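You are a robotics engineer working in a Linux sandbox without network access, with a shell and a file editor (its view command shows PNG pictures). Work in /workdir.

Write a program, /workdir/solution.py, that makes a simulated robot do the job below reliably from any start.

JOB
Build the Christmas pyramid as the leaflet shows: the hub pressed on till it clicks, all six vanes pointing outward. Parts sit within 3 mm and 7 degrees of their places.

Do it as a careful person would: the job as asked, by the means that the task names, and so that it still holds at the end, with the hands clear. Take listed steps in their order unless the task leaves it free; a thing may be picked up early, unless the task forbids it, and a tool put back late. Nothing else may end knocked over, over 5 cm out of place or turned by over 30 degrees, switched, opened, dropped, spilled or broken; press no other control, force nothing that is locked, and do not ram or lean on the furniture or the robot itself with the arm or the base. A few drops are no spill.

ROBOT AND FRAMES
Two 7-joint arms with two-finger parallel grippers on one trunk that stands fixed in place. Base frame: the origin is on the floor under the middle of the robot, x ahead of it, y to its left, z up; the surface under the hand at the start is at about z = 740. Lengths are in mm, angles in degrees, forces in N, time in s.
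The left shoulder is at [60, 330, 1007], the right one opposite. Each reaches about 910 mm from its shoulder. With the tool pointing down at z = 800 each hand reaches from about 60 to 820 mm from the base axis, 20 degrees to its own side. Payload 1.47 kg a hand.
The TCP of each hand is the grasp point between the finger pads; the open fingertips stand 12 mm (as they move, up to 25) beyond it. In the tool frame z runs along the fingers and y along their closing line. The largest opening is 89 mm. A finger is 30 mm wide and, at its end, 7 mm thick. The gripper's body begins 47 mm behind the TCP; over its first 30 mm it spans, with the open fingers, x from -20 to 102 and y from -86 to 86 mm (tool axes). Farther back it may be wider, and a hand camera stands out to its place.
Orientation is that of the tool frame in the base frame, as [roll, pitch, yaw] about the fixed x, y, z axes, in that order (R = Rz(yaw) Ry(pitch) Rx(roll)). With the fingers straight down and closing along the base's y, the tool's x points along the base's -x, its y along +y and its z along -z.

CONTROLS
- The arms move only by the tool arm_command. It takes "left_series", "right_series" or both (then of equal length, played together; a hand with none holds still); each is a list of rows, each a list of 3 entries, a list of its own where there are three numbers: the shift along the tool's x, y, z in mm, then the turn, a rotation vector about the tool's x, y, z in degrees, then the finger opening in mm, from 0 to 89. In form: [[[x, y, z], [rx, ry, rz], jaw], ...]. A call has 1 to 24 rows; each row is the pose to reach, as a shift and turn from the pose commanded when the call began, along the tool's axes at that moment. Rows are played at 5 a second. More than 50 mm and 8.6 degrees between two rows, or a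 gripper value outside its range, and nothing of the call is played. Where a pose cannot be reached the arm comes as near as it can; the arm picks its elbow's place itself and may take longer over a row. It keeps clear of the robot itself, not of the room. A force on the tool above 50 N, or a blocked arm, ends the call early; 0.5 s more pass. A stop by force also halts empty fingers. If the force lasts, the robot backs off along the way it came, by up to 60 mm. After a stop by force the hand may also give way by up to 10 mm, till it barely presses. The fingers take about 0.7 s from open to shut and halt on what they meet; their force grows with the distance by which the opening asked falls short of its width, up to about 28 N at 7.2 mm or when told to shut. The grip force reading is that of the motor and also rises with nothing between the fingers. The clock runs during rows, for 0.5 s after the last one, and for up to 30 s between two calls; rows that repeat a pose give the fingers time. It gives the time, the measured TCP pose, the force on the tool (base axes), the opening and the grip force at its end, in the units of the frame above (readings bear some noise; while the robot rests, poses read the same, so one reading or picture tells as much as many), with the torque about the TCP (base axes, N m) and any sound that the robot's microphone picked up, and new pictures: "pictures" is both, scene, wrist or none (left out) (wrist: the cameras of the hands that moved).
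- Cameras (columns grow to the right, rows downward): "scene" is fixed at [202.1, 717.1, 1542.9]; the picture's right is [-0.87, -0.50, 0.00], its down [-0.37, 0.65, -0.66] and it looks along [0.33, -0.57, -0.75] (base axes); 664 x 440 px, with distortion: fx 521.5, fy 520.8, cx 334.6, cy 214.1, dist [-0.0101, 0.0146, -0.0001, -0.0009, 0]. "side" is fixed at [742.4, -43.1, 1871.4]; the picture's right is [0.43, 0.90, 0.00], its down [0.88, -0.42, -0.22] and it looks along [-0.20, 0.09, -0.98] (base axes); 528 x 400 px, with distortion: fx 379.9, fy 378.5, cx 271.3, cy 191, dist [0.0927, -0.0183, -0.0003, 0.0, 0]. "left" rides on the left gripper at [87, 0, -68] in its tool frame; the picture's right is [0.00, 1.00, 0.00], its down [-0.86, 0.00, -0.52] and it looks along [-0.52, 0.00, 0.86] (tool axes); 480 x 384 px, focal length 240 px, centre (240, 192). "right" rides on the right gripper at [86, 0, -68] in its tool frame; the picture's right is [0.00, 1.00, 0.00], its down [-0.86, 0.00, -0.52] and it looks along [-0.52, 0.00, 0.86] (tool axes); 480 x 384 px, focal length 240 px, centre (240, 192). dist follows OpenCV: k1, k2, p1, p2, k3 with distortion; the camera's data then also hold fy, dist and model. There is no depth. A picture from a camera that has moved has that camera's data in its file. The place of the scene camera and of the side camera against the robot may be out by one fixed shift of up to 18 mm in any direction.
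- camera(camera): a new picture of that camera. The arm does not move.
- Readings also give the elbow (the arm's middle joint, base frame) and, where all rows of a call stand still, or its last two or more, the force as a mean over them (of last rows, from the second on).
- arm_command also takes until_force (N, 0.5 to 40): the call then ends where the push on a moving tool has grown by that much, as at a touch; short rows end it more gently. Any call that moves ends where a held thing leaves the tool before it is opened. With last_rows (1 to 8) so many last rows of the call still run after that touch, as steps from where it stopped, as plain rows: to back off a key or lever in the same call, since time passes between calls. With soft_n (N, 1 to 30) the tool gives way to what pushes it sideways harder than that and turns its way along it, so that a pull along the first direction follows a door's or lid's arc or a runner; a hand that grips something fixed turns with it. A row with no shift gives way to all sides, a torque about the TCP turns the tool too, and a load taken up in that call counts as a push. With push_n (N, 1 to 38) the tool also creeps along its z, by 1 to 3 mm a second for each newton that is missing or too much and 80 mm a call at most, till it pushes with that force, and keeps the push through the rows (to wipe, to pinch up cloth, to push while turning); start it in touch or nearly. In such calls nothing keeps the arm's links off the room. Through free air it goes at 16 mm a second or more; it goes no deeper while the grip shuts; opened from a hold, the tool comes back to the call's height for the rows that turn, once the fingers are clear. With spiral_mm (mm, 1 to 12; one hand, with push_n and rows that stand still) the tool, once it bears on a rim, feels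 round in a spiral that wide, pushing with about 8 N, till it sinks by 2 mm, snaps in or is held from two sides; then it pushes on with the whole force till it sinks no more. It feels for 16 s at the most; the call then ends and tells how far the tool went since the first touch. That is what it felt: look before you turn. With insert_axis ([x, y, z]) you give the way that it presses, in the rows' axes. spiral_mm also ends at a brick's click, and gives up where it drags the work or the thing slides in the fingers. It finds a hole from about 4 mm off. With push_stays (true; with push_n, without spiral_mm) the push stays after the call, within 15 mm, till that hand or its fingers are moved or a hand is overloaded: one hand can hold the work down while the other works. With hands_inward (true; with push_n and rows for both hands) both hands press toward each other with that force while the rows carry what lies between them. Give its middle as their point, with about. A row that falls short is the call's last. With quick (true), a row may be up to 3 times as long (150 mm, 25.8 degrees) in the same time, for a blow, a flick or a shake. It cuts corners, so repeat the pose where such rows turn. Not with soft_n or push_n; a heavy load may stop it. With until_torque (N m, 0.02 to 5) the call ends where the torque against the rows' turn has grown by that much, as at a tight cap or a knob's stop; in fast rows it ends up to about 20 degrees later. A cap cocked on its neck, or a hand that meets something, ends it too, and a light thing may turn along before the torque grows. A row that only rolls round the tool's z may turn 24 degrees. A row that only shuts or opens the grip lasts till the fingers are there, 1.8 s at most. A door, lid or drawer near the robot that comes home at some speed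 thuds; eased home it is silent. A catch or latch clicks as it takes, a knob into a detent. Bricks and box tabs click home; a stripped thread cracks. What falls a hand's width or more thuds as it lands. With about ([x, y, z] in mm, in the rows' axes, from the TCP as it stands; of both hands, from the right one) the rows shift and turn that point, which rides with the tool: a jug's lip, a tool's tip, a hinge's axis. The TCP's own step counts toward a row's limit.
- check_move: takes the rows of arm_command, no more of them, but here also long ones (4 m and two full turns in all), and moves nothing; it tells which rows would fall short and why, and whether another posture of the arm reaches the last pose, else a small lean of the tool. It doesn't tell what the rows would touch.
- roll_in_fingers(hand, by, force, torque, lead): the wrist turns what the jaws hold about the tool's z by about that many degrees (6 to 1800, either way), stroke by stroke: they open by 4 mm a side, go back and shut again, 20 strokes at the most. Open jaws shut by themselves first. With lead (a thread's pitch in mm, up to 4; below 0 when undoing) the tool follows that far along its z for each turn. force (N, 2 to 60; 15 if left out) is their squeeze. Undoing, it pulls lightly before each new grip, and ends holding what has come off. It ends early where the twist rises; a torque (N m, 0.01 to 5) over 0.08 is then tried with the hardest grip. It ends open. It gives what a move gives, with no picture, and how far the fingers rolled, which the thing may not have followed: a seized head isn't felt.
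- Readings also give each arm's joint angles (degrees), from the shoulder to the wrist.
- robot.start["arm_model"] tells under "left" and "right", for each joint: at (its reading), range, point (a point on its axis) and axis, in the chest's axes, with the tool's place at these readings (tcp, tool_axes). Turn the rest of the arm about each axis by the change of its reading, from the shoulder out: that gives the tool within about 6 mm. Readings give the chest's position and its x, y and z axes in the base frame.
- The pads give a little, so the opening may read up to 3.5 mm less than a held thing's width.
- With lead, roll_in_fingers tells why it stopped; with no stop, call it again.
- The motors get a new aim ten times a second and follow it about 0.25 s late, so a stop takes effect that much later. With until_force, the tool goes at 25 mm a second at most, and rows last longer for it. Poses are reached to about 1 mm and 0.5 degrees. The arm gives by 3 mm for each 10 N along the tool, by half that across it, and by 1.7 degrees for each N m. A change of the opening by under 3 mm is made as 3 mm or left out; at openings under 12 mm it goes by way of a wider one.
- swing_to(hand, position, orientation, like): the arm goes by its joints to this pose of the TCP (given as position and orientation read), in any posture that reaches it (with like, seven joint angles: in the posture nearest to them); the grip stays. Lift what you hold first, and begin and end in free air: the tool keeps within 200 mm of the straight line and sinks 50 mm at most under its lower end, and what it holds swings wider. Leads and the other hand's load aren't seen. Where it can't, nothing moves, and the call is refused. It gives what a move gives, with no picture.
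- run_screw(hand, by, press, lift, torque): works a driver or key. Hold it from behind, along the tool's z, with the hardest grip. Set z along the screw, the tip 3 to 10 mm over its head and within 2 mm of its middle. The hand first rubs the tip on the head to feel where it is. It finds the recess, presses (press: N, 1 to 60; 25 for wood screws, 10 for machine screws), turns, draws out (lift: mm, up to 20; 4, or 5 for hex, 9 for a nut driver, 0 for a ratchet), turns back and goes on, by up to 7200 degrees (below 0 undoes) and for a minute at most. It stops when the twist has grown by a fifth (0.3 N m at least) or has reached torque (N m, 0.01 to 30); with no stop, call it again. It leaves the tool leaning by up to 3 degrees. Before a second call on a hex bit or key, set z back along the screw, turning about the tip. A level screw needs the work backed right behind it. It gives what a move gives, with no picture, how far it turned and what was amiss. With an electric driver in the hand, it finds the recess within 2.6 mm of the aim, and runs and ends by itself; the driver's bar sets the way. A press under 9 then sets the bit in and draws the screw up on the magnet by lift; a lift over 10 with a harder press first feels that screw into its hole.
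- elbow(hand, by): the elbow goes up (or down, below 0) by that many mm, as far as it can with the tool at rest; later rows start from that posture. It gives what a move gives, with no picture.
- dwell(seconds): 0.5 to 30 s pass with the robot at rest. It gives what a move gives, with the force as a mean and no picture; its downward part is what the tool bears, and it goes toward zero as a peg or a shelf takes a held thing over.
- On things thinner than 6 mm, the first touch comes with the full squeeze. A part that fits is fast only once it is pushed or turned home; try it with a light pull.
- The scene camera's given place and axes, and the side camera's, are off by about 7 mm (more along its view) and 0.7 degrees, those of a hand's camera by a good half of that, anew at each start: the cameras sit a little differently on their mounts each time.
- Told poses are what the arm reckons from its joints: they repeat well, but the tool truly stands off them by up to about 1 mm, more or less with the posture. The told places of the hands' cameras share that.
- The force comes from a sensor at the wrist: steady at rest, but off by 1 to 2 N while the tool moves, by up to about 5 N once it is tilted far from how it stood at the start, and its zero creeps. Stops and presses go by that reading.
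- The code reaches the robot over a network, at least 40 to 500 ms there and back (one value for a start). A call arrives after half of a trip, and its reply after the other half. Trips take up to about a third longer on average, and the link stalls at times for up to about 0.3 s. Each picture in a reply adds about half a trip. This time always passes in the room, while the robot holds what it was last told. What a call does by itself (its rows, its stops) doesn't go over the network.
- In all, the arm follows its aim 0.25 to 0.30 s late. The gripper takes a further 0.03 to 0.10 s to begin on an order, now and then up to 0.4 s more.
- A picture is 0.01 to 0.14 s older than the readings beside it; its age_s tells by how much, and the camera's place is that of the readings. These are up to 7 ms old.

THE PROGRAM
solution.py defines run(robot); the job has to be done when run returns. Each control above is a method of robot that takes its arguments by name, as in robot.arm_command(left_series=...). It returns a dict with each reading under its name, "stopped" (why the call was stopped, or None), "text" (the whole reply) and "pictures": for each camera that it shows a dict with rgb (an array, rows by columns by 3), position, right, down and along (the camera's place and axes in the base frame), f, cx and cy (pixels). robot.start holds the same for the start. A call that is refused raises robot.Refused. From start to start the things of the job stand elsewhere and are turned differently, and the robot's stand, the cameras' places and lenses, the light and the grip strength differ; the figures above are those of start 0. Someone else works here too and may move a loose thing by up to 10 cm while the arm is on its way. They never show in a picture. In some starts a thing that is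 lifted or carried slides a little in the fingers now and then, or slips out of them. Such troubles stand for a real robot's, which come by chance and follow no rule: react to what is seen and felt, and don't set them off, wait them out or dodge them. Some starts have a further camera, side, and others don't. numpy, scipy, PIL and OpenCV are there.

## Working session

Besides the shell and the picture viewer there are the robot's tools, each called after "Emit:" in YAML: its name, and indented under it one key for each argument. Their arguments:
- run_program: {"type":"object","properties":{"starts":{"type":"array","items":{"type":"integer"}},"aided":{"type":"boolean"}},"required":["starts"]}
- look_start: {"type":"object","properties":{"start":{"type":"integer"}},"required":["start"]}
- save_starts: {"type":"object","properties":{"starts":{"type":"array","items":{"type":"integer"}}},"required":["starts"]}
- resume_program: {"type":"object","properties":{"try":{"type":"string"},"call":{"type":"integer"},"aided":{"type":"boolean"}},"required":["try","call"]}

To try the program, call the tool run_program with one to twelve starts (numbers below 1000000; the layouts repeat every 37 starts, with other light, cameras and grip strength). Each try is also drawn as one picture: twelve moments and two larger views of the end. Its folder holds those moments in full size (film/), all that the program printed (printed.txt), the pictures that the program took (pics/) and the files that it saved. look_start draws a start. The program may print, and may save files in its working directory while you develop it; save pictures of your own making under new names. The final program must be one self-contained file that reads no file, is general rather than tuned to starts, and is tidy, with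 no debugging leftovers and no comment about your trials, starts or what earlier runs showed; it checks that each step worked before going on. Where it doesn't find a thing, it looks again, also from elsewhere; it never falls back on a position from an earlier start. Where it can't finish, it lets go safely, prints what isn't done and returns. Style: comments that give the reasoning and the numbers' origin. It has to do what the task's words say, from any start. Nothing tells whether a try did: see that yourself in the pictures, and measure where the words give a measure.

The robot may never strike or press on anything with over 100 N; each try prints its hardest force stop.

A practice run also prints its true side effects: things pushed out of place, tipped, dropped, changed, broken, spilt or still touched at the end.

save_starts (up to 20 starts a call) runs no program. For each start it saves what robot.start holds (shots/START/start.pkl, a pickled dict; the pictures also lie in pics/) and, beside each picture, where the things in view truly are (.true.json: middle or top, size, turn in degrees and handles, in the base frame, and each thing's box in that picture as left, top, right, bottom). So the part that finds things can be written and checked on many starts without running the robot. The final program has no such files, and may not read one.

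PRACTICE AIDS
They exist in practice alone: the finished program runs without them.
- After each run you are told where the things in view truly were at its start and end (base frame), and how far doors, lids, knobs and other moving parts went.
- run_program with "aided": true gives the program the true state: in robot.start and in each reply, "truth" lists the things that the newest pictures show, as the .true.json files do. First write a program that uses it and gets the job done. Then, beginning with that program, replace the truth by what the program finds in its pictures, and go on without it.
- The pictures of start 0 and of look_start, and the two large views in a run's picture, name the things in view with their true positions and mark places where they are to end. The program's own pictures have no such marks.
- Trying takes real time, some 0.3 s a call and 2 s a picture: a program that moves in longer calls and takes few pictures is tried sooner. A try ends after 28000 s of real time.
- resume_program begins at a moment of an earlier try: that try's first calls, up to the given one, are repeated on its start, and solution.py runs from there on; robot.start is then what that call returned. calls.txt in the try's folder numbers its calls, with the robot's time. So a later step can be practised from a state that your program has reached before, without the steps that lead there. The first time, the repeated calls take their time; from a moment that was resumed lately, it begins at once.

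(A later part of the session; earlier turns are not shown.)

```bash
cd /workdir && sed -n 1,290p src/p8_skills.py
```

```text
# ---------------------------------------------------------------------------------------------
# Picking up, handing over, putting in
# ---------------------------------------------------------------------------------------------

TOUCH = 4.0  # a push of this much is a touch; the sensor errs by up to 2 N while the tool moves
# Where else to try a hole than where it is seen. The parts' chamfers catch it from about 1.2 mm off.
HOPS = [0 * Z] * 2 + [1.4 * heading(a) for a in (0, 180, 90, 270)] + [2.4 * heading(a) for a in (45, 225, 135, 315)]


class Picker(Planner):
    """The moves that take a part into the fingers, each with the looks that go with it."""

    def lose(self, part, why):
        self.forget(part)
        raise Mishap(f'the {part.kind} {why}')

    def check_neighbours(self, views, place):
        self.review(views, square_round(place, 180), sure=False)
        if self.last_seen is not None:
            raise Mishap('something is no longer where it was')

    def check_supports(self, things, bodies):
        """Doubts a built thing whose outline is in view but does not lie on edges."""
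        for thing, body in zip(things, bodies):
            if body.support < 0.3 and body.length > 120 and self.doubted.count(thing) < 2:
                self.last_seen = thing.middle
                self.doubted.append(thing)
                raise Mishap(f'the {thing.kind} is not where it was')

    def confirm(self, part, view):
        """Measures a loose part in a new view. Its older views count too, as long as they agree."""
        screens = screens_of(self.things, part)
        fresh = max((fit([view], [self.body_of(part)], screens, reaches, spacing=3)[0] for reaches in (FINE, COARSE)), key=merit)
        log('  confirm', part.kind, 'merit %.2f' % merit(fresh), 'moved %.1f' % differ(part.kind, fresh.at, part.at))
        # Before a ground of its own colour a part shows few edges; they will do if they are where they were.
        unmoved, others = differ(part.kind, fresh.at, part.at) < 2.5, [thing for thing in self.things if thing is not part]
        if not (unmoved and merit(fresh) > 0.7 or self.shows(part.kind, fresh, [view], others, 0.2 if unmoved else 0.35)):
            self.forget(part)
            if part.kind == 'spindle':
                # If it has tipped, there is no time for a search.
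                self.find_creeping([view], np.clip(square_round(part.middle, 200), *self.table))
                self.last_seen = self.last_seen if self.missing('spindle') else None
            raise Mishap(f'the {part.kind} is not where it was')
        agree = differ(part.kind, fresh.at, part.at) < 7
        part.views = [view] + part.views[:4] * int(agree)
        bodies = [fit(part.views, [self.body_of(Thing(part.kind, at))], screens, FINE, slack=0.6, spacing=3)[0]
                  for at in [fresh.at] + look_alikes(part.kind, fresh.at) * (not part.close)]
        # A look-alike has to be clearly better than the pose that earlier views have chosen.
        body = max(bodies, key=lambda body: merit(body) + 0.03 * (body is bodies[0]))
        log('   ', np.round([merit(b) for b in bodies], 2), 'unsure %.2f' % body.unsure(part.shape.middle), np.round(apply(body.at, part.shape.middle), 1), 'tilt %.1f' % angle(body.at[:3, 2], Z))
        part.at = body.at

    def follow(self, part, arm, lead):
        """Measures a creeping spindle in two pictures, and takes the pose that it will have `lead` seconds later."""
        def fitted(view, at):
            return fit([view], [Body(part.shape, at, (6, 6, 6, 4, 4, 5))], screens_of(self.things, part), COARSE)[0]

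        way, views, times = heading(azimuth(part.at[:3, 2])), [], []
        arm.settle()
        for pause in (0.5, 2.0):
            times.append(self.robot.dwell(seconds=pause)['t'])
            views.append(self.snap(arm))
        guesses = [pose(far * way) @ part.at for far in range(-36, 40 if part.close else 170, 12)]
        first = max((fitted(views[0], at) for at in guesses), key=merit)
        second = fitted(views[1], first.at)
        speed = (second.at - first.at)[:3, 3] @ way / (times[1] - times[0])
        log('  follow %.2f %.2f speed %.2f' % (merit(first), merit(second), speed), np.round(second.at[:3, 3], 1), np.round(apart(part.at, second.at), 1), 't', times[1])
        if merit(second) < 0.5:
            self.lose(part, 'is not where it was')
        part.at = pose(np.clip(speed, 0, 2.5) * lead * way) @ second.at

    def waylay(self, hold):
        """As get_ready, for a creeping spindle: the plan is made for where it will be when the hand is there."""
        arm, part, end = hold.arm, hold.part, hold.end
        if not part.close:
            self.fly_high()
            eyes = eyes_round(part.middle, (260, 320, 380), (45, 65, 85))
            self.look_or_clear(arm, eyes, part.middle, norm(eyes - end.ready[:3, 3]) / 100)
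            self.keep_over = None
            self.follow(part, arm, lead=20)
            part.close = True
            return False
        self.travel(arm, end.postures[1], end.ready)
        self.follow(part, arm, lead=7)
        distance, degrees = apart(part.at, end.at)
        return distance < 30 and degrees < 20 and self.obstacles(part).hand_gap(part.at @ hold.grasp, hold.grip.opening) > -1

    def get_ready(self, hold):
        """Brings the open hand before the part and measures it. Tells whether the plan still fits."""
        arm, part, end = hold.arm, hold.part, hold.end
        part.at = planned = end.at @ inv(hold.roll)
        self.preset(arm, hold.grip.opening)
        self.make_room(arm, end.postures)
        if part.creeps:
            return self.waylay(hold)
        if not part.close:
            eyes = eyes_round(part.middle, (130 + part.shape.radius,), (45, 65, 85))
            # Seen end on, a part shows little of itself.
            costs = (0.7 * off_square(eyes, part.middle, (end.ready @ arm.mount.at)[:3, 3])
                     + 3 * ramp(np.abs(unit(eyes - part.middle) @ part.at[:3, 2]), 0.88, 1))
            view = self.look_from(arm, eyes, part.middle, costs, sights=apply(part.at, part.shape.centres),
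                                  hand_side=-0.7 * end.tool[:3, 0])
            if view:
                self.confirm(part, view)
                self.check_neighbours([view], part.middle)
        if differ(part.kind, part.at, planned) < 6:
            self.travel(arm, end.postures[1], end.ready)
            self.confirm(part, self.snap(arm))
        part.close = True
        return (differ(part.kind, part.at, planned) < 6 and apart(part.at, planned)[1] < 20
                and self.obstacles(part).hand_gap(part.at @ hold.roll @ hold.grasp, hold.grip.opening) > -1)

    @staticmethod
    def reach_in(arm, tool, way_out):
        """Brings the open fingers round a part, slowly for the last 5 mm. Tells whether they got there."""
        start = arm.at
        arm.move(pose(max((start - tool)[:3, 3] @ way_out - 5, 20) * way_out) @ tool)
        arm.move(pose(5 * way_out) @ tool, step=5, until_force=TOUCH + 2)
        if not arm.stopped:
            arm.move(tool, step=1.2, until_force=TOUCH)
        short = apart(arm.at, tool)[0]
        log('  reach_in short %.1f' % short, np.round(arm.force, 1))
        if short > 2.5:
            arm.move(start)
        elif arm.stopped:
            arm.shift(0.6 * way_out)
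        return short <= 2.5

    @staticmethod
    def pinch(arm, grip):
        """Shuts the fingers. Tells whether they halt at the part's width, less what the pads give."""
        arm.set_jaw(0)
        log('  pinch width %.1f of %.1f' % (arm.width, grip.width), np.round(arm.force, 1))
        return max(grip.width - 3.5, 0.35 * grip.width) < arm.width < grip.width + 2.5

    @staticmethod
    def take(hold, part):
        """Notes the part as held. The fingers have drawn it into their middle plane."""
        arm = hold.arm
        in_hand = inv(arm.at) @ part.at @ hold.roll
        in_hand = pose(-apply(in_hand, hold.grip.patch.mean(0))[1] * Y) @ in_hand
        arm.held, arm.in_hand, arm.gripped, arm.hold = part, in_hand, in_hand, hold
        part.at, part.seat, part.square = arm.at @ in_hand, None, False

    def pick_up(self, hold):
        arm, part, end = hold.arm, hold.part, hold.end
        part.close, part.views = False, []
        if not self.reach_in(arm, part.at @ hold.roll @ hold.grasp, end.way_out):
            raise Mishap(f'the fingers met something on their way to the {part.kind}')
        if not self.pinch(arm, hold.grip):
            self.let_go(arm, hold.grip.opening, end.way_out)
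            raise Mishap(f'the fingers missed the {part.kind}')
        self.take(hold, part)
        arm.shift(20 * Z, step=4)
        arm.shift((end.rise - 20) * Z)
        self.check_held(arm)

    @staticmethod
    def let_go(arm, opening, way_out):
        arm.held = None
        arm.set_jaw(opening)
        arm.shift(BACK * way_out, step=8)

    @staticmethod
    def held_body(arm, slid=False):
        """A held part is as it was gripped, unless it has slid; that it does in the plane of the pads."""
        body = Body(arm.held.shape, arm.at @ arm.gripped, (3, 0.7, 3, 1.5, 7, 1.5) if slid else (0.6, 0.4, 0.6, 0.7, 0.9, 0.7),
                    inv(arm.gripped) @ pose((fingertip(arm.width) - 10) * Z))
        body.at = arm.held.at.copy()
        body.shape_in = lambda view: None if view.earlier else body.shape
        return body

    def check_fingers(self, arm):
        if arm.emptied:
            part, arm.held = arm.held, None
            self.lose(part, 'has slipped out of the fingers')

    def measure(self, views, things, reaches, arm=None, doubt=1.0):
        """Measures built things together, and with them the part that an arm holds. Returns the bodies."""
        def attempt(held, reaches, doubt):
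            return fit(views, [self.body_of(thing, doubt) for thing in things] + held, screens, reaches, slack, spacing=3)

        def held(slid=False):
            return [self.held_body(arm, slid)] if arm else []

        screens = screens_of(self.things, *things, arm and arm.held)
        slack = [0.3 if view.mount is views[0].mount else 1.0 for view in views]
        bodies = attempt(held(), reaches, doubt)
        if min(map(merit, bodies[:len(things)]), default=1) < 0.65:
            # A touch may have tipped a support as far as the play in its hole lets it.
            bodies = max(bodies, attempt(held(), WIDE, 2.0), key=lambda found: sum(map(merit, found)) + 0.05 * (found is bodies))
        if arm and merit(bodies[-1]) < 0.75:
            # A long reach may have caught on a crease in the part, which a short one from its gripped pose won't.
            again = [*map(copy, bodies[:-1]), *held()]
            again[-1].at = again[-1].guess
            bodies = max(bodies, fit(views, again, screens, FINE, slack, spacing=3), key=lambda found: merit(found[-1]))
        if arm and merit(bodies[-1]) < 0.7:
            # That the part has slid is believed only if it makes a clearly better fit.
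            slid = attempt(held(slid=True), COARSE, 1.5)
            if merit(slid[-1]) < 0.55:
                slid = max(slid, attempt([self.seek_in_fingers(arm, views)], FINE, 1.5), key=lambda found: merit(found[-1]))
            if merit(slid[-1]) > max(merit(bodies[-1]) + 0.17, 0.5):
                log('  SLID %.2f -> %.2f' % (merit(bodies[-1]), merit(slid[-1])), np.round(slid[-1].strayed(), 1))
                bodies, arm.gripped = slid, inv(arm.at) @ slid[-1].at
        for thing, body in zip(things, bodies):
            if merit(body) > 0.35:
                self.update(thing, body.at)
        if arm and merit(bodies[-1]) > 0.35:
            arm.held.at, arm.in_hand = bodies[-1].at, inv(arm.at) @ bodies[-1].at
        return bodies

    def seek_in_fingers(self, arm, views):
        """The best fit of the held part from many guesses of how it has slid and turned."""
        bodies = []
        for step in itertools.product((-6, 0, 6), (0,), (0, 7), (0,), (-30, -14, 0, 14, 30), (0,)):
            body = self.held_body(arm, slid=True)
            body.nudge(np.array(step))
            body.guess = body.at
            bodies += fit(views, [body], screens_of(self.things, arm.held), (12, 7, 3, 2), slack=1.0, spacing=5)
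        return max(bodies, key=merit)

    def check_held(self, arm, views=None):
        self.check_fingers(arm)
        body = self.measure(views or [self.snap(arm)], [], FINE, arm)[0]
        log('  held merit %.2f' % merit(body), np.round(body.strayed(), 1), 'width %.1f' % arm.width)
        if merit(body) < 0.3:
            # A stop halts empty fingers, so they are told once more to shut.
            arm.set_jaw(0)
            self.check_fingers(arm)

    def hand_over(self, giver, place, meeting):
        """The taker measures the part in the giver's fingers and grips it; only then does the giver let go."""
        taker, part, grip = place.arm, giver.held, giver.hold.grip
        self.make_room(giver, meeting.postures[0])
        self.travel(giver, meeting.postures[0][0], meeting.tools[0][0])
        self.preset(taker, place.grip.opening)
        self.travel(taker, meeting.postures[1][1], meeting.tools[1][1], others_yield=False)
        self.check_held(giver, [self.snap(giver), self.snap(taker)])
        if not self.hands_fit(giver.at, grip, part.at @ meeting.grasp, place.grip, 1.2):
            raise Mishap(f'the {part.kind} has slid, and the hands no longer fit round it')
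        taker.move(part.at @ meeting.grasp @ pose(-40 * Z))
        # Now the part is measured as the taker reckons, which is not quite as the giver does.
        body = fit([self.snap(taker), self.snap(giver)], [Body(part.shape, part.at, (3, 3, 3, 1.5, 1.5, 1.5))],
                   screens_of(self.things, part), COARSE, slack=1.2)[0]
        log('  taker sees %.2f' % merit(body), np.round(body.strayed(), 1))
        tool = body.at @ meeting.grasp
        taken = merit(body) > 0.35 and self.reach_in(taker, tool, -tool[:3, 2]) and self.pinch(taker, place.grip)
        leaver, opening = (giver, grip.release) if taken else (taker, place.grip.opening)
        if taken:
            giver.held, part.at = None, body.at
            self.take(place, part)
        if leaver.jaw != opening:
            leaver.set_jaw(opening)
        leaver.move(leaver.at @ pose(-30 * Z), step=6, rest=0)
        leaver.move(leaver.at @ pose((30 - STAND_OFF) * Z))
        if not taken:
            raise Mishap(f'the other hand did not get hold of the {part.kind}')
        self.check_held(taker, [self.snap(taker), self.snap(giver)])

    def lay_down(self, arm):
        """Puts the held part on the table, so that it can be taken another way."""
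        part, hold = arm.held, self.resting_place(arm)
        if hold is None:
            raise Mishap(f'there is no room to put the {part.kind} down')
        log('  lay_down at', np.round(hold.end.at[:3, 3]))
        self.make_room(arm, hold.end.postures)
        self.travel(arm, hold.end.postures[2], hold.end.top)
        self.check_held(arm)
        tool = hold.end.at @ inv(arm.in_hand)
        arm.move(pose(6 * Z) @ tool, step=6, until_force=TOUCH)
        if not arm.stopped:
            arm.shift((TABLE - 3 - apply(part.at, part.shape.points)[:, 2].min()) * Z, step=0.8, until_force=TOUCH - 1)
        self.let_go(arm, hold.grip.opening, hold.end.way_out)
        part.stays_free = True

    def nudge(self, part, shift, arm, tool, ready, postures):
        """Pushes a part that cannot be gripped to where it has more room. It may roll, so it is sought again."""
        planned = part.at
        log('nudge', part.kind, arm.side, np.round(shift), 'tilt %.0f' % angle(tool[:3, 2], -Z), np.round(part.middle))
        self.preset(arm, 0)
        self.make_room(arm, postures)
        self.travel(arm, postures[1], ready)
        self.confirm(part, self.snap(arm))
        if differ(part.kind, part.at, planned) < 3 and not self.any_pick([part]):
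            if self.reach_in(arm, tool, -tool[:3, 2]):
                arm.shift(shift, step=2.5, until_force=TOUCH + 1)
                log('  pushed', np.round((arm.at - tool)[:3, 3]), np.round(arm.force, 1))
                part.at = pose((arm.at - tool)[:3, 3]) @ part.at
                arm.shift(-3 * unit(shift), step=2)
```

```bash
cd /workdir && sed -n 291,560p src/p8_skills.py
```

```text
                arm.shift(-BACK * tool[:3, 2], step=8)
            self.forget(part)

    def close_in(self, hold, thing):
        """Brings the open fingers round a handle on a built thing, which is measured once more on the way."""
        arm, end, planned = hold.arm, hold.end, thing.at
        self.trying = hold
        self.preset(arm, hold.grip.opening)
        self.make_room(arm, end.postures)
        self.travel(arm, end.postures[1], end.ready)
        view = self.snap(arm)
        self.check_supports([thing], self.measure([view], [thing], COARSE))
        self.check_neighbours([view], thing.middle)
        if not self.reach_in(arm, thing.at @ inv(planned) @ end.tool, end.way_out):
            raise Mishap(f'the fingers met something on their way to the {thing.kind}')

    def drag_base(self, hold, shift):
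        """Slides the base by one of its cups. It may turn on the way, so it is sought again afterwards."""
        arm, base = hold.arm, self.built('base')[0]
        log('drag', np.round(shift), _sh(hold))
        self.close_in(hold, base)
        if self.pinch(arm, CUP):
            start = arm.at
            arm.shift(shift, step=2.5, until_force=15)
            log('  dragged', np.round((arm.at - start)[:3, 3]), np.round(arm.force, 1))
            self.update(base, pose((arm.at - start)[:3, 3]) @ base.at)
        self.let_go(arm, CUP.opening, hold.end.way_out)
        self.last_seen = base.middle


class Work:
    """One try at putting a held part into its seat."""

    def __init__(self, hold, supports):
        self.arm, self.part, self.grasp, self.end, self.seat = hold.arm, hold.part, hold.grasp, hold.end, hold.end.seat
        self.supports = supports  # what the part meets on its way into the seat
        self.watched = False  # whether the free hand looks on
        self.earlier = []  # views of the supports that still hold, as nothing has been touched since
        self.entered = False  # whether the part is so far in that it is not to be drawn out again
        self.rest_force = np.zeros(3)

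    def keep(self, view):
        """Keeps a view of the supports for later; of the part it tells nothing once that has moved on."""
        view.earlier, view.screens = True, [*view.screens, (self.part.shape, self.part.at)]
        self.earlier.append(view)


class Fitter(Picker):
    """The moves that put a held part into its seat, while the free hand watches from the side."""

    def supports(self, seat):
        kinds = {'bar': ('base', 'post', 'spindle'), 'hub': ('bar', 'spindle')}.get(seat.kind, (seat.host,))
        return [thing for kind in kinds for thing in self.built(kind)]

    def mouths(self, seat):
        """Points round the places where a part first meets its supports."""
        places = [(0, 0, seat.depth)] + [(x, 0, PEG_HEIGHT) for x in (POST_X, -POST_X) if seat.kind == 'bar']
        return apply(self.seat_pose(seat), np.vstack([ring(4, 1, sides=4) + place for place in places]))

    def post_watch(self, work):
        """Sends the free hand to where it sees the hole from the side, and returns its picture."""
        arm, helper, seat = work.arm, self.other(work.arm), work.seat
        mouth = self.seat_pose(seat)[:3, 3] + seat.depth * Z
        hover = pose((seat.depth + HOVER) * Z) @ work.end.tool
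        eyes = eyes_round(mouth, (125, 170, 230, 310), (12, 24, 37, 50))
        costs = (off_square(eyes, mouth, (hover @ arm.mount.at)[:3, 3])
                 + norm(eyes - mouth) / 70 + 1.2 * np.abs(unit(eyes - mouth)[:, 2] - 0.5))
        sights = np.vstack([self.mouths(seat), mouth + np.outer((HOVER + 3, HOVER + 12), Z)])
        self.preset(helper, OPEN)
        view = self.look_from(helper, eyes, mouth + 10 * Z, costs, sights=sights, keep_off=work.end.postures,
                              screens=[*arm.screens(hover), (HOUSING, hover)])
        work.watched = view is not None
        return view

    def peek(self, work):
        """Where the part will hide its hole from the hand's own camera, the hand first looks past it on both sides."""
        def hides(tool):
            eye = (tool @ arm.mount.at)[:3, 3]
            return hidden(eye, self.mouths(work.seat), [(work.part.shape, tool @ arm.in_hand), *arm.screens(tool)]).mean() > 0.2

        arm, helper, top = work.arm, self.other(work.arm), work.arm.at
        if not hides(pose((work.seat.depth + HOVER) * Z) @ work.end.tool):
            return
        obstacles, across = self.obstacles(), np.cross(Z, heading(azimuth((top @ arm.mount.at)[:3, 3] - work.end.at[:3, 3])))
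        for side in (across, -across):
            far = next((far for far in range(15, 70, 5) if not hides(pose(far * side) @ top)), None)
            tools = [pose(share * (far + 5) * side) @ top for share in (0, 0.33, 0.67, 1)] if far else [top]
            postures = straight_postures(arm.chain, tools, arm.joints)
            if far and postures is not None:
                balls = arm.chain.balls(postures)
                if self.gaps_along(arm, tools, balls, obstacles).min() > 3 and arm_gaps(balls, helper.chain.balls(helper.joints)).min() > 8:
                    arm.move(tools[-1], step=15)
                    work.keep(self.snap(arm))
        if apart(arm.at, top)[0] > 1:
            arm.move(top, step=15)
        log('  peeks', len(work.earlier))

    def both_views(self, work):
        return [self.snap(work.arm)] + ([self.snap(self.other(work.arm))] if work.watched else [])

    def check_work(self, work, reaches=FINE, doubt=0.3):
        """Measures the held part together with what it goes into."""
        arm = work.arm
        self.check_fingers(arm)
        bodies = self.measure(self.both_views(work) + work.earlier, work.supports, reaches, arm, doubt)
        log('  work', np.round([merit(b) for b in bodies], 2), 'unsure %.2f %.2f' % (bodies[-1].unsure(0 * Z), max(b.unsure(apply(inv(b.at), self.mouths(work.seat)[0])) for b in bodies[:-1])),
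            'slip', np.round(bodies[-1].strayed(), 1), 'h %.1f' % self.height(work))
        if not work.entered:
            self.check_supports(work.supports, bodies)
            distance, degrees = apart(inv(arm.in_hand), work.grasp)
            if distance > 6 or degrees > 7:
                raise Mishap(f'the {work.part.kind} has slid in the fingers')

    def target(self, work, height):
        """The part's pose at a height over its seat. The bar goes by the rod first, and then by the pegs."""
        goal = turned_like(work.part.kind, self.seat_pose(work.seat), work.part.at)
        if work.part.kind == 'bar':
            pegs = np.array([apply(post.at, 150 * Z) for post in self.built('post')])
            middle = apply(self.built('spindle')[0].at, 186 * Z) if height > 30 else pegs.mean(0)
            goal = turned_like('bar', pose((*middle[:2], goal[2, 3])) @ turn(azimuth(pegs[0] - pegs[1]) * Z), work.part.at)
        return goal @ pose(height * Z)

    def height(self, work):
        return apply(inv(self.seat_pose(work.seat)), work.part.at[:3, 3])[2]

    def line_up(self, work, height, hop=0 * Z):
        goal = self.target(work, height)
        log('  line_up off', np.round(apply(inv(goal), work.part.at[:3, 3]), 1), np.round(rotvec(inv(goal) @ work.part.at), 1))
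        work.arm.come_down(pose(hop) @ goal @ inv(work.arm.in_hand))

    def lower(self, work, height, force):
        """Lowers the part by feel, at 5 mm a second, to a height over its seat, and measures it there."""
        work.arm.shift((height - self.height(work)) * self.seat_pose(work.seat)[:3, 2], step=1.0, until_force=force)
        log('  lower to %.1f got %.1f' % (height, self.height(work)), np.round(work.arm.force, 1))
        if work.part.kind != 'bar':
            work.earlier = []  # the posts stand firm, but the rotor tips and turns at a touch
        self.check_work(work)

    def thread(self, work, mouth, floor):
        """Gets the part into the mouth of its hole and on toward the floor, both given as heights over the seat."""
        arm, foot = work.arm, work.part.at[:3, 3]
        # The pads bear a twist of about 0.2 N m; the bar meets its pegs 74 mm from them.
        lever = POST_X if work.part.kind == 'bar' else norm((apply(arm.at, (fingertip(arm.width) - 10) * Z) - foot)[:2])
        force = float(np.clip(200 / max(lever, 1), TOUCH, 7))
        # One camera tells least about places along its own line of sight, so the first hops go that way.
        sight = turn(azimuth(foot - (arm.at @ arm.mount.at)[:3, 3]) * Z)
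        self.line_up(work, mouth + 8)
        self.check_work(work)
        for hop in HOPS:
            self.line_up(work, mouth + 2.5, apply(sight, hop))
            work.rest_force = arm.force
            self.lower(work, floor, force)
            if self.height(work) < mouth - 3.5:
                return
            arm.shift(4 * Z, step=2)
        raise Mishap(f'the {work.part.kind} does not find its hole')

    def press(self, work, floor, force):
        """Gives way sideways, by the arm's 0.15 mm for each N, and then pushes on."""
        work.arm.shift(0.15 * (work.arm.force - work.rest_force) * (1, 1, 0))
        self.lower(work, floor, force)

    @staticmethod
    def press_home(arm, most):
        """Pushes down by a few newtons at a time until a click is heard, and then takes the push off.

        It gives up after `most` mm. Tells whether it clicked, or has borne more than any click takes.
        """
        start, rest, push = arm.at, arm.force, 0.0
        for _ in range(30):
            log('   push %.1f' % (start - arm.at)[2, 3], np.round(arm.force - rest, 1))
            if arm.clicked or (start - arm.at)[2, 3] > most or push > 33:
                break
            arm.shift(-1.5 * Z, step=0.5)
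            push = (arm.force - rest)[2]
        arm.shift(0.3 * max(push, 0) * Z, step=2)  # the arm gives 0.3 mm for each N
        return arm.clicked or push > 33

    def tamp(self, hub):
        """Where the hub has slid in the fingers rather than clicked, the fingertips press on its top."""
        hold = first_possible(self.picks(hub, grips=[KNOB]))
        if hold is None:
            raise Mishap('the top of the hub is out of reach')
        log('tamp', _sh(hold))
        self.close_in(hold, hub)
        hold.arm.clicked = False
        hub.fast = self.press_home(hold.arm, 20)
        hold.arm.shift(BACK * hold.end.way_out, step=8)
        self.check_seated(hub, [self.snap(hold.arm)])

    def insert(self, work):
        """Brings the held part from over its hole into its seat."""
        kind, mouth = work.part.kind, work.seat.depth
        work.arm.clicked = False
        if kind == 'bar':
            self.thread(work, mouth, 29)
            if self.height(work) > 32:
                self.press(work, 29, 12)
            # The rod now goes where the bar takes it.
            mouth, work.supports = PEG_HEIGHT, [thing for thing in work.supports if thing.kind != 'spindle']
        self.thread(work, mouth, -2)
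        work.entered = True
        if kind == 'hub':
            work.part.fast = self.press_home(work.arm, self.height(work) + 2.5)
        for force in (12, 18) * (kind != 'hub'):
            if self.height(work) > 1.5:
                self.press(work, -4, force)

    def put_in(self, hold):
        work = Work(hold, self.supports(hold.end.seat))
        arm, part, end, seat = work.arm, work.part, work.end, work.seat
        helper, planned = self.other(arm), self.seat_pose(seat)
        if seat.kind == 'bar' or self.failed:
            # The bar will hide the rod from its hand, and one view from the side leaves the rod's lean open.
            for view in self.look_round(planned[:3, 3] + seat.depth / 2 * Z, 2, (170, 230), (20, 35, 50), self.mouths(seat)):
                work.keep(view)
        view = self.post_watch(work)
        if view:
            if seat.host != 'base':
                self.refind_rotor([view, *work.earlier])
            bodies = self.measure([view, *work.earlier], work.supports, COARSE, doubt=0.6)
            log('  host', np.round([merit(b) for b in bodies], 2), np.round(bodies[0].strayed(), 1), 'eye', np.round(view.eye - end.at[:3, 3]))
            self.check_supports(work.supports, bodies)
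            self.check_neighbours([view], planned[:3, 3])
            if apart(planned, self.seat_pose(seat))[0] > 8:
                return
        stood = helper.at
        self.travel(arm, end.postures[2], end.top)
        if apart(helper.at, stood)[0] > 5 or not view:
            self.post_watch(work)
        self.peek(work)
        arm.move(self.target(work, seat.depth + HOVER + 12) @ inv(arm.in_hand), step=10)
        self.check_work(work, COARSE, 1.0)
        self.insert(work)
        part.seat = seat
        self.let_go(arm, hold.grip.release, end.way_out)
        self.check_seated(part, self.both_views(work))

    def check_seated(self, part, views):
        """Measures a part in its seat; where that leaves a doubt, the hands look from other sides too."""
        seat = part.seat
        for again in (False, True):
            if again:
                views = views + self.look_round(part.middle, 2, (150, 220), (25, 45, 65), apply(part.at, part.shape.centres))
                if seat.host != 'base':
                    # The rotor may have turned as the fingers let go, and the part with it.
                    part.seat = None
                    self.refind_rotor(views)
                    part.seat = seat
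            body = self.measure(views, [*self.supports(seat), part], FINE)[-1]
            local = inv(turned_like(part.kind, self.seat_pose(seat), part.at)) @ part.at
            log('  seated merit %.2f' % merit(body), np.round(local[:3, 3], 1), np.round(rotvec(local), 1))
            if merit(body) > 0.45 - 0.1 * again and self.sits(part.kind, part.at, seat):
                self.install(part, seat)
                return
        self.lose(part, 'is not in its seat')


# ---------------------------------------------------------------------------------------------
# The job
# ---------------------------------------------------------------------------------------------

PATIENCE = 45  # steps; a part takes two or three of them, and a mishap a few more
EARLY_PUSHES = 6  # so that pushing parts that are not due yet cannot use up that patience


class Builder(Fitter):
    """Takes one step at a time, each chosen from how things then stand, so a mishap just leads to other steps."""

    def grasp(self, hold):
```

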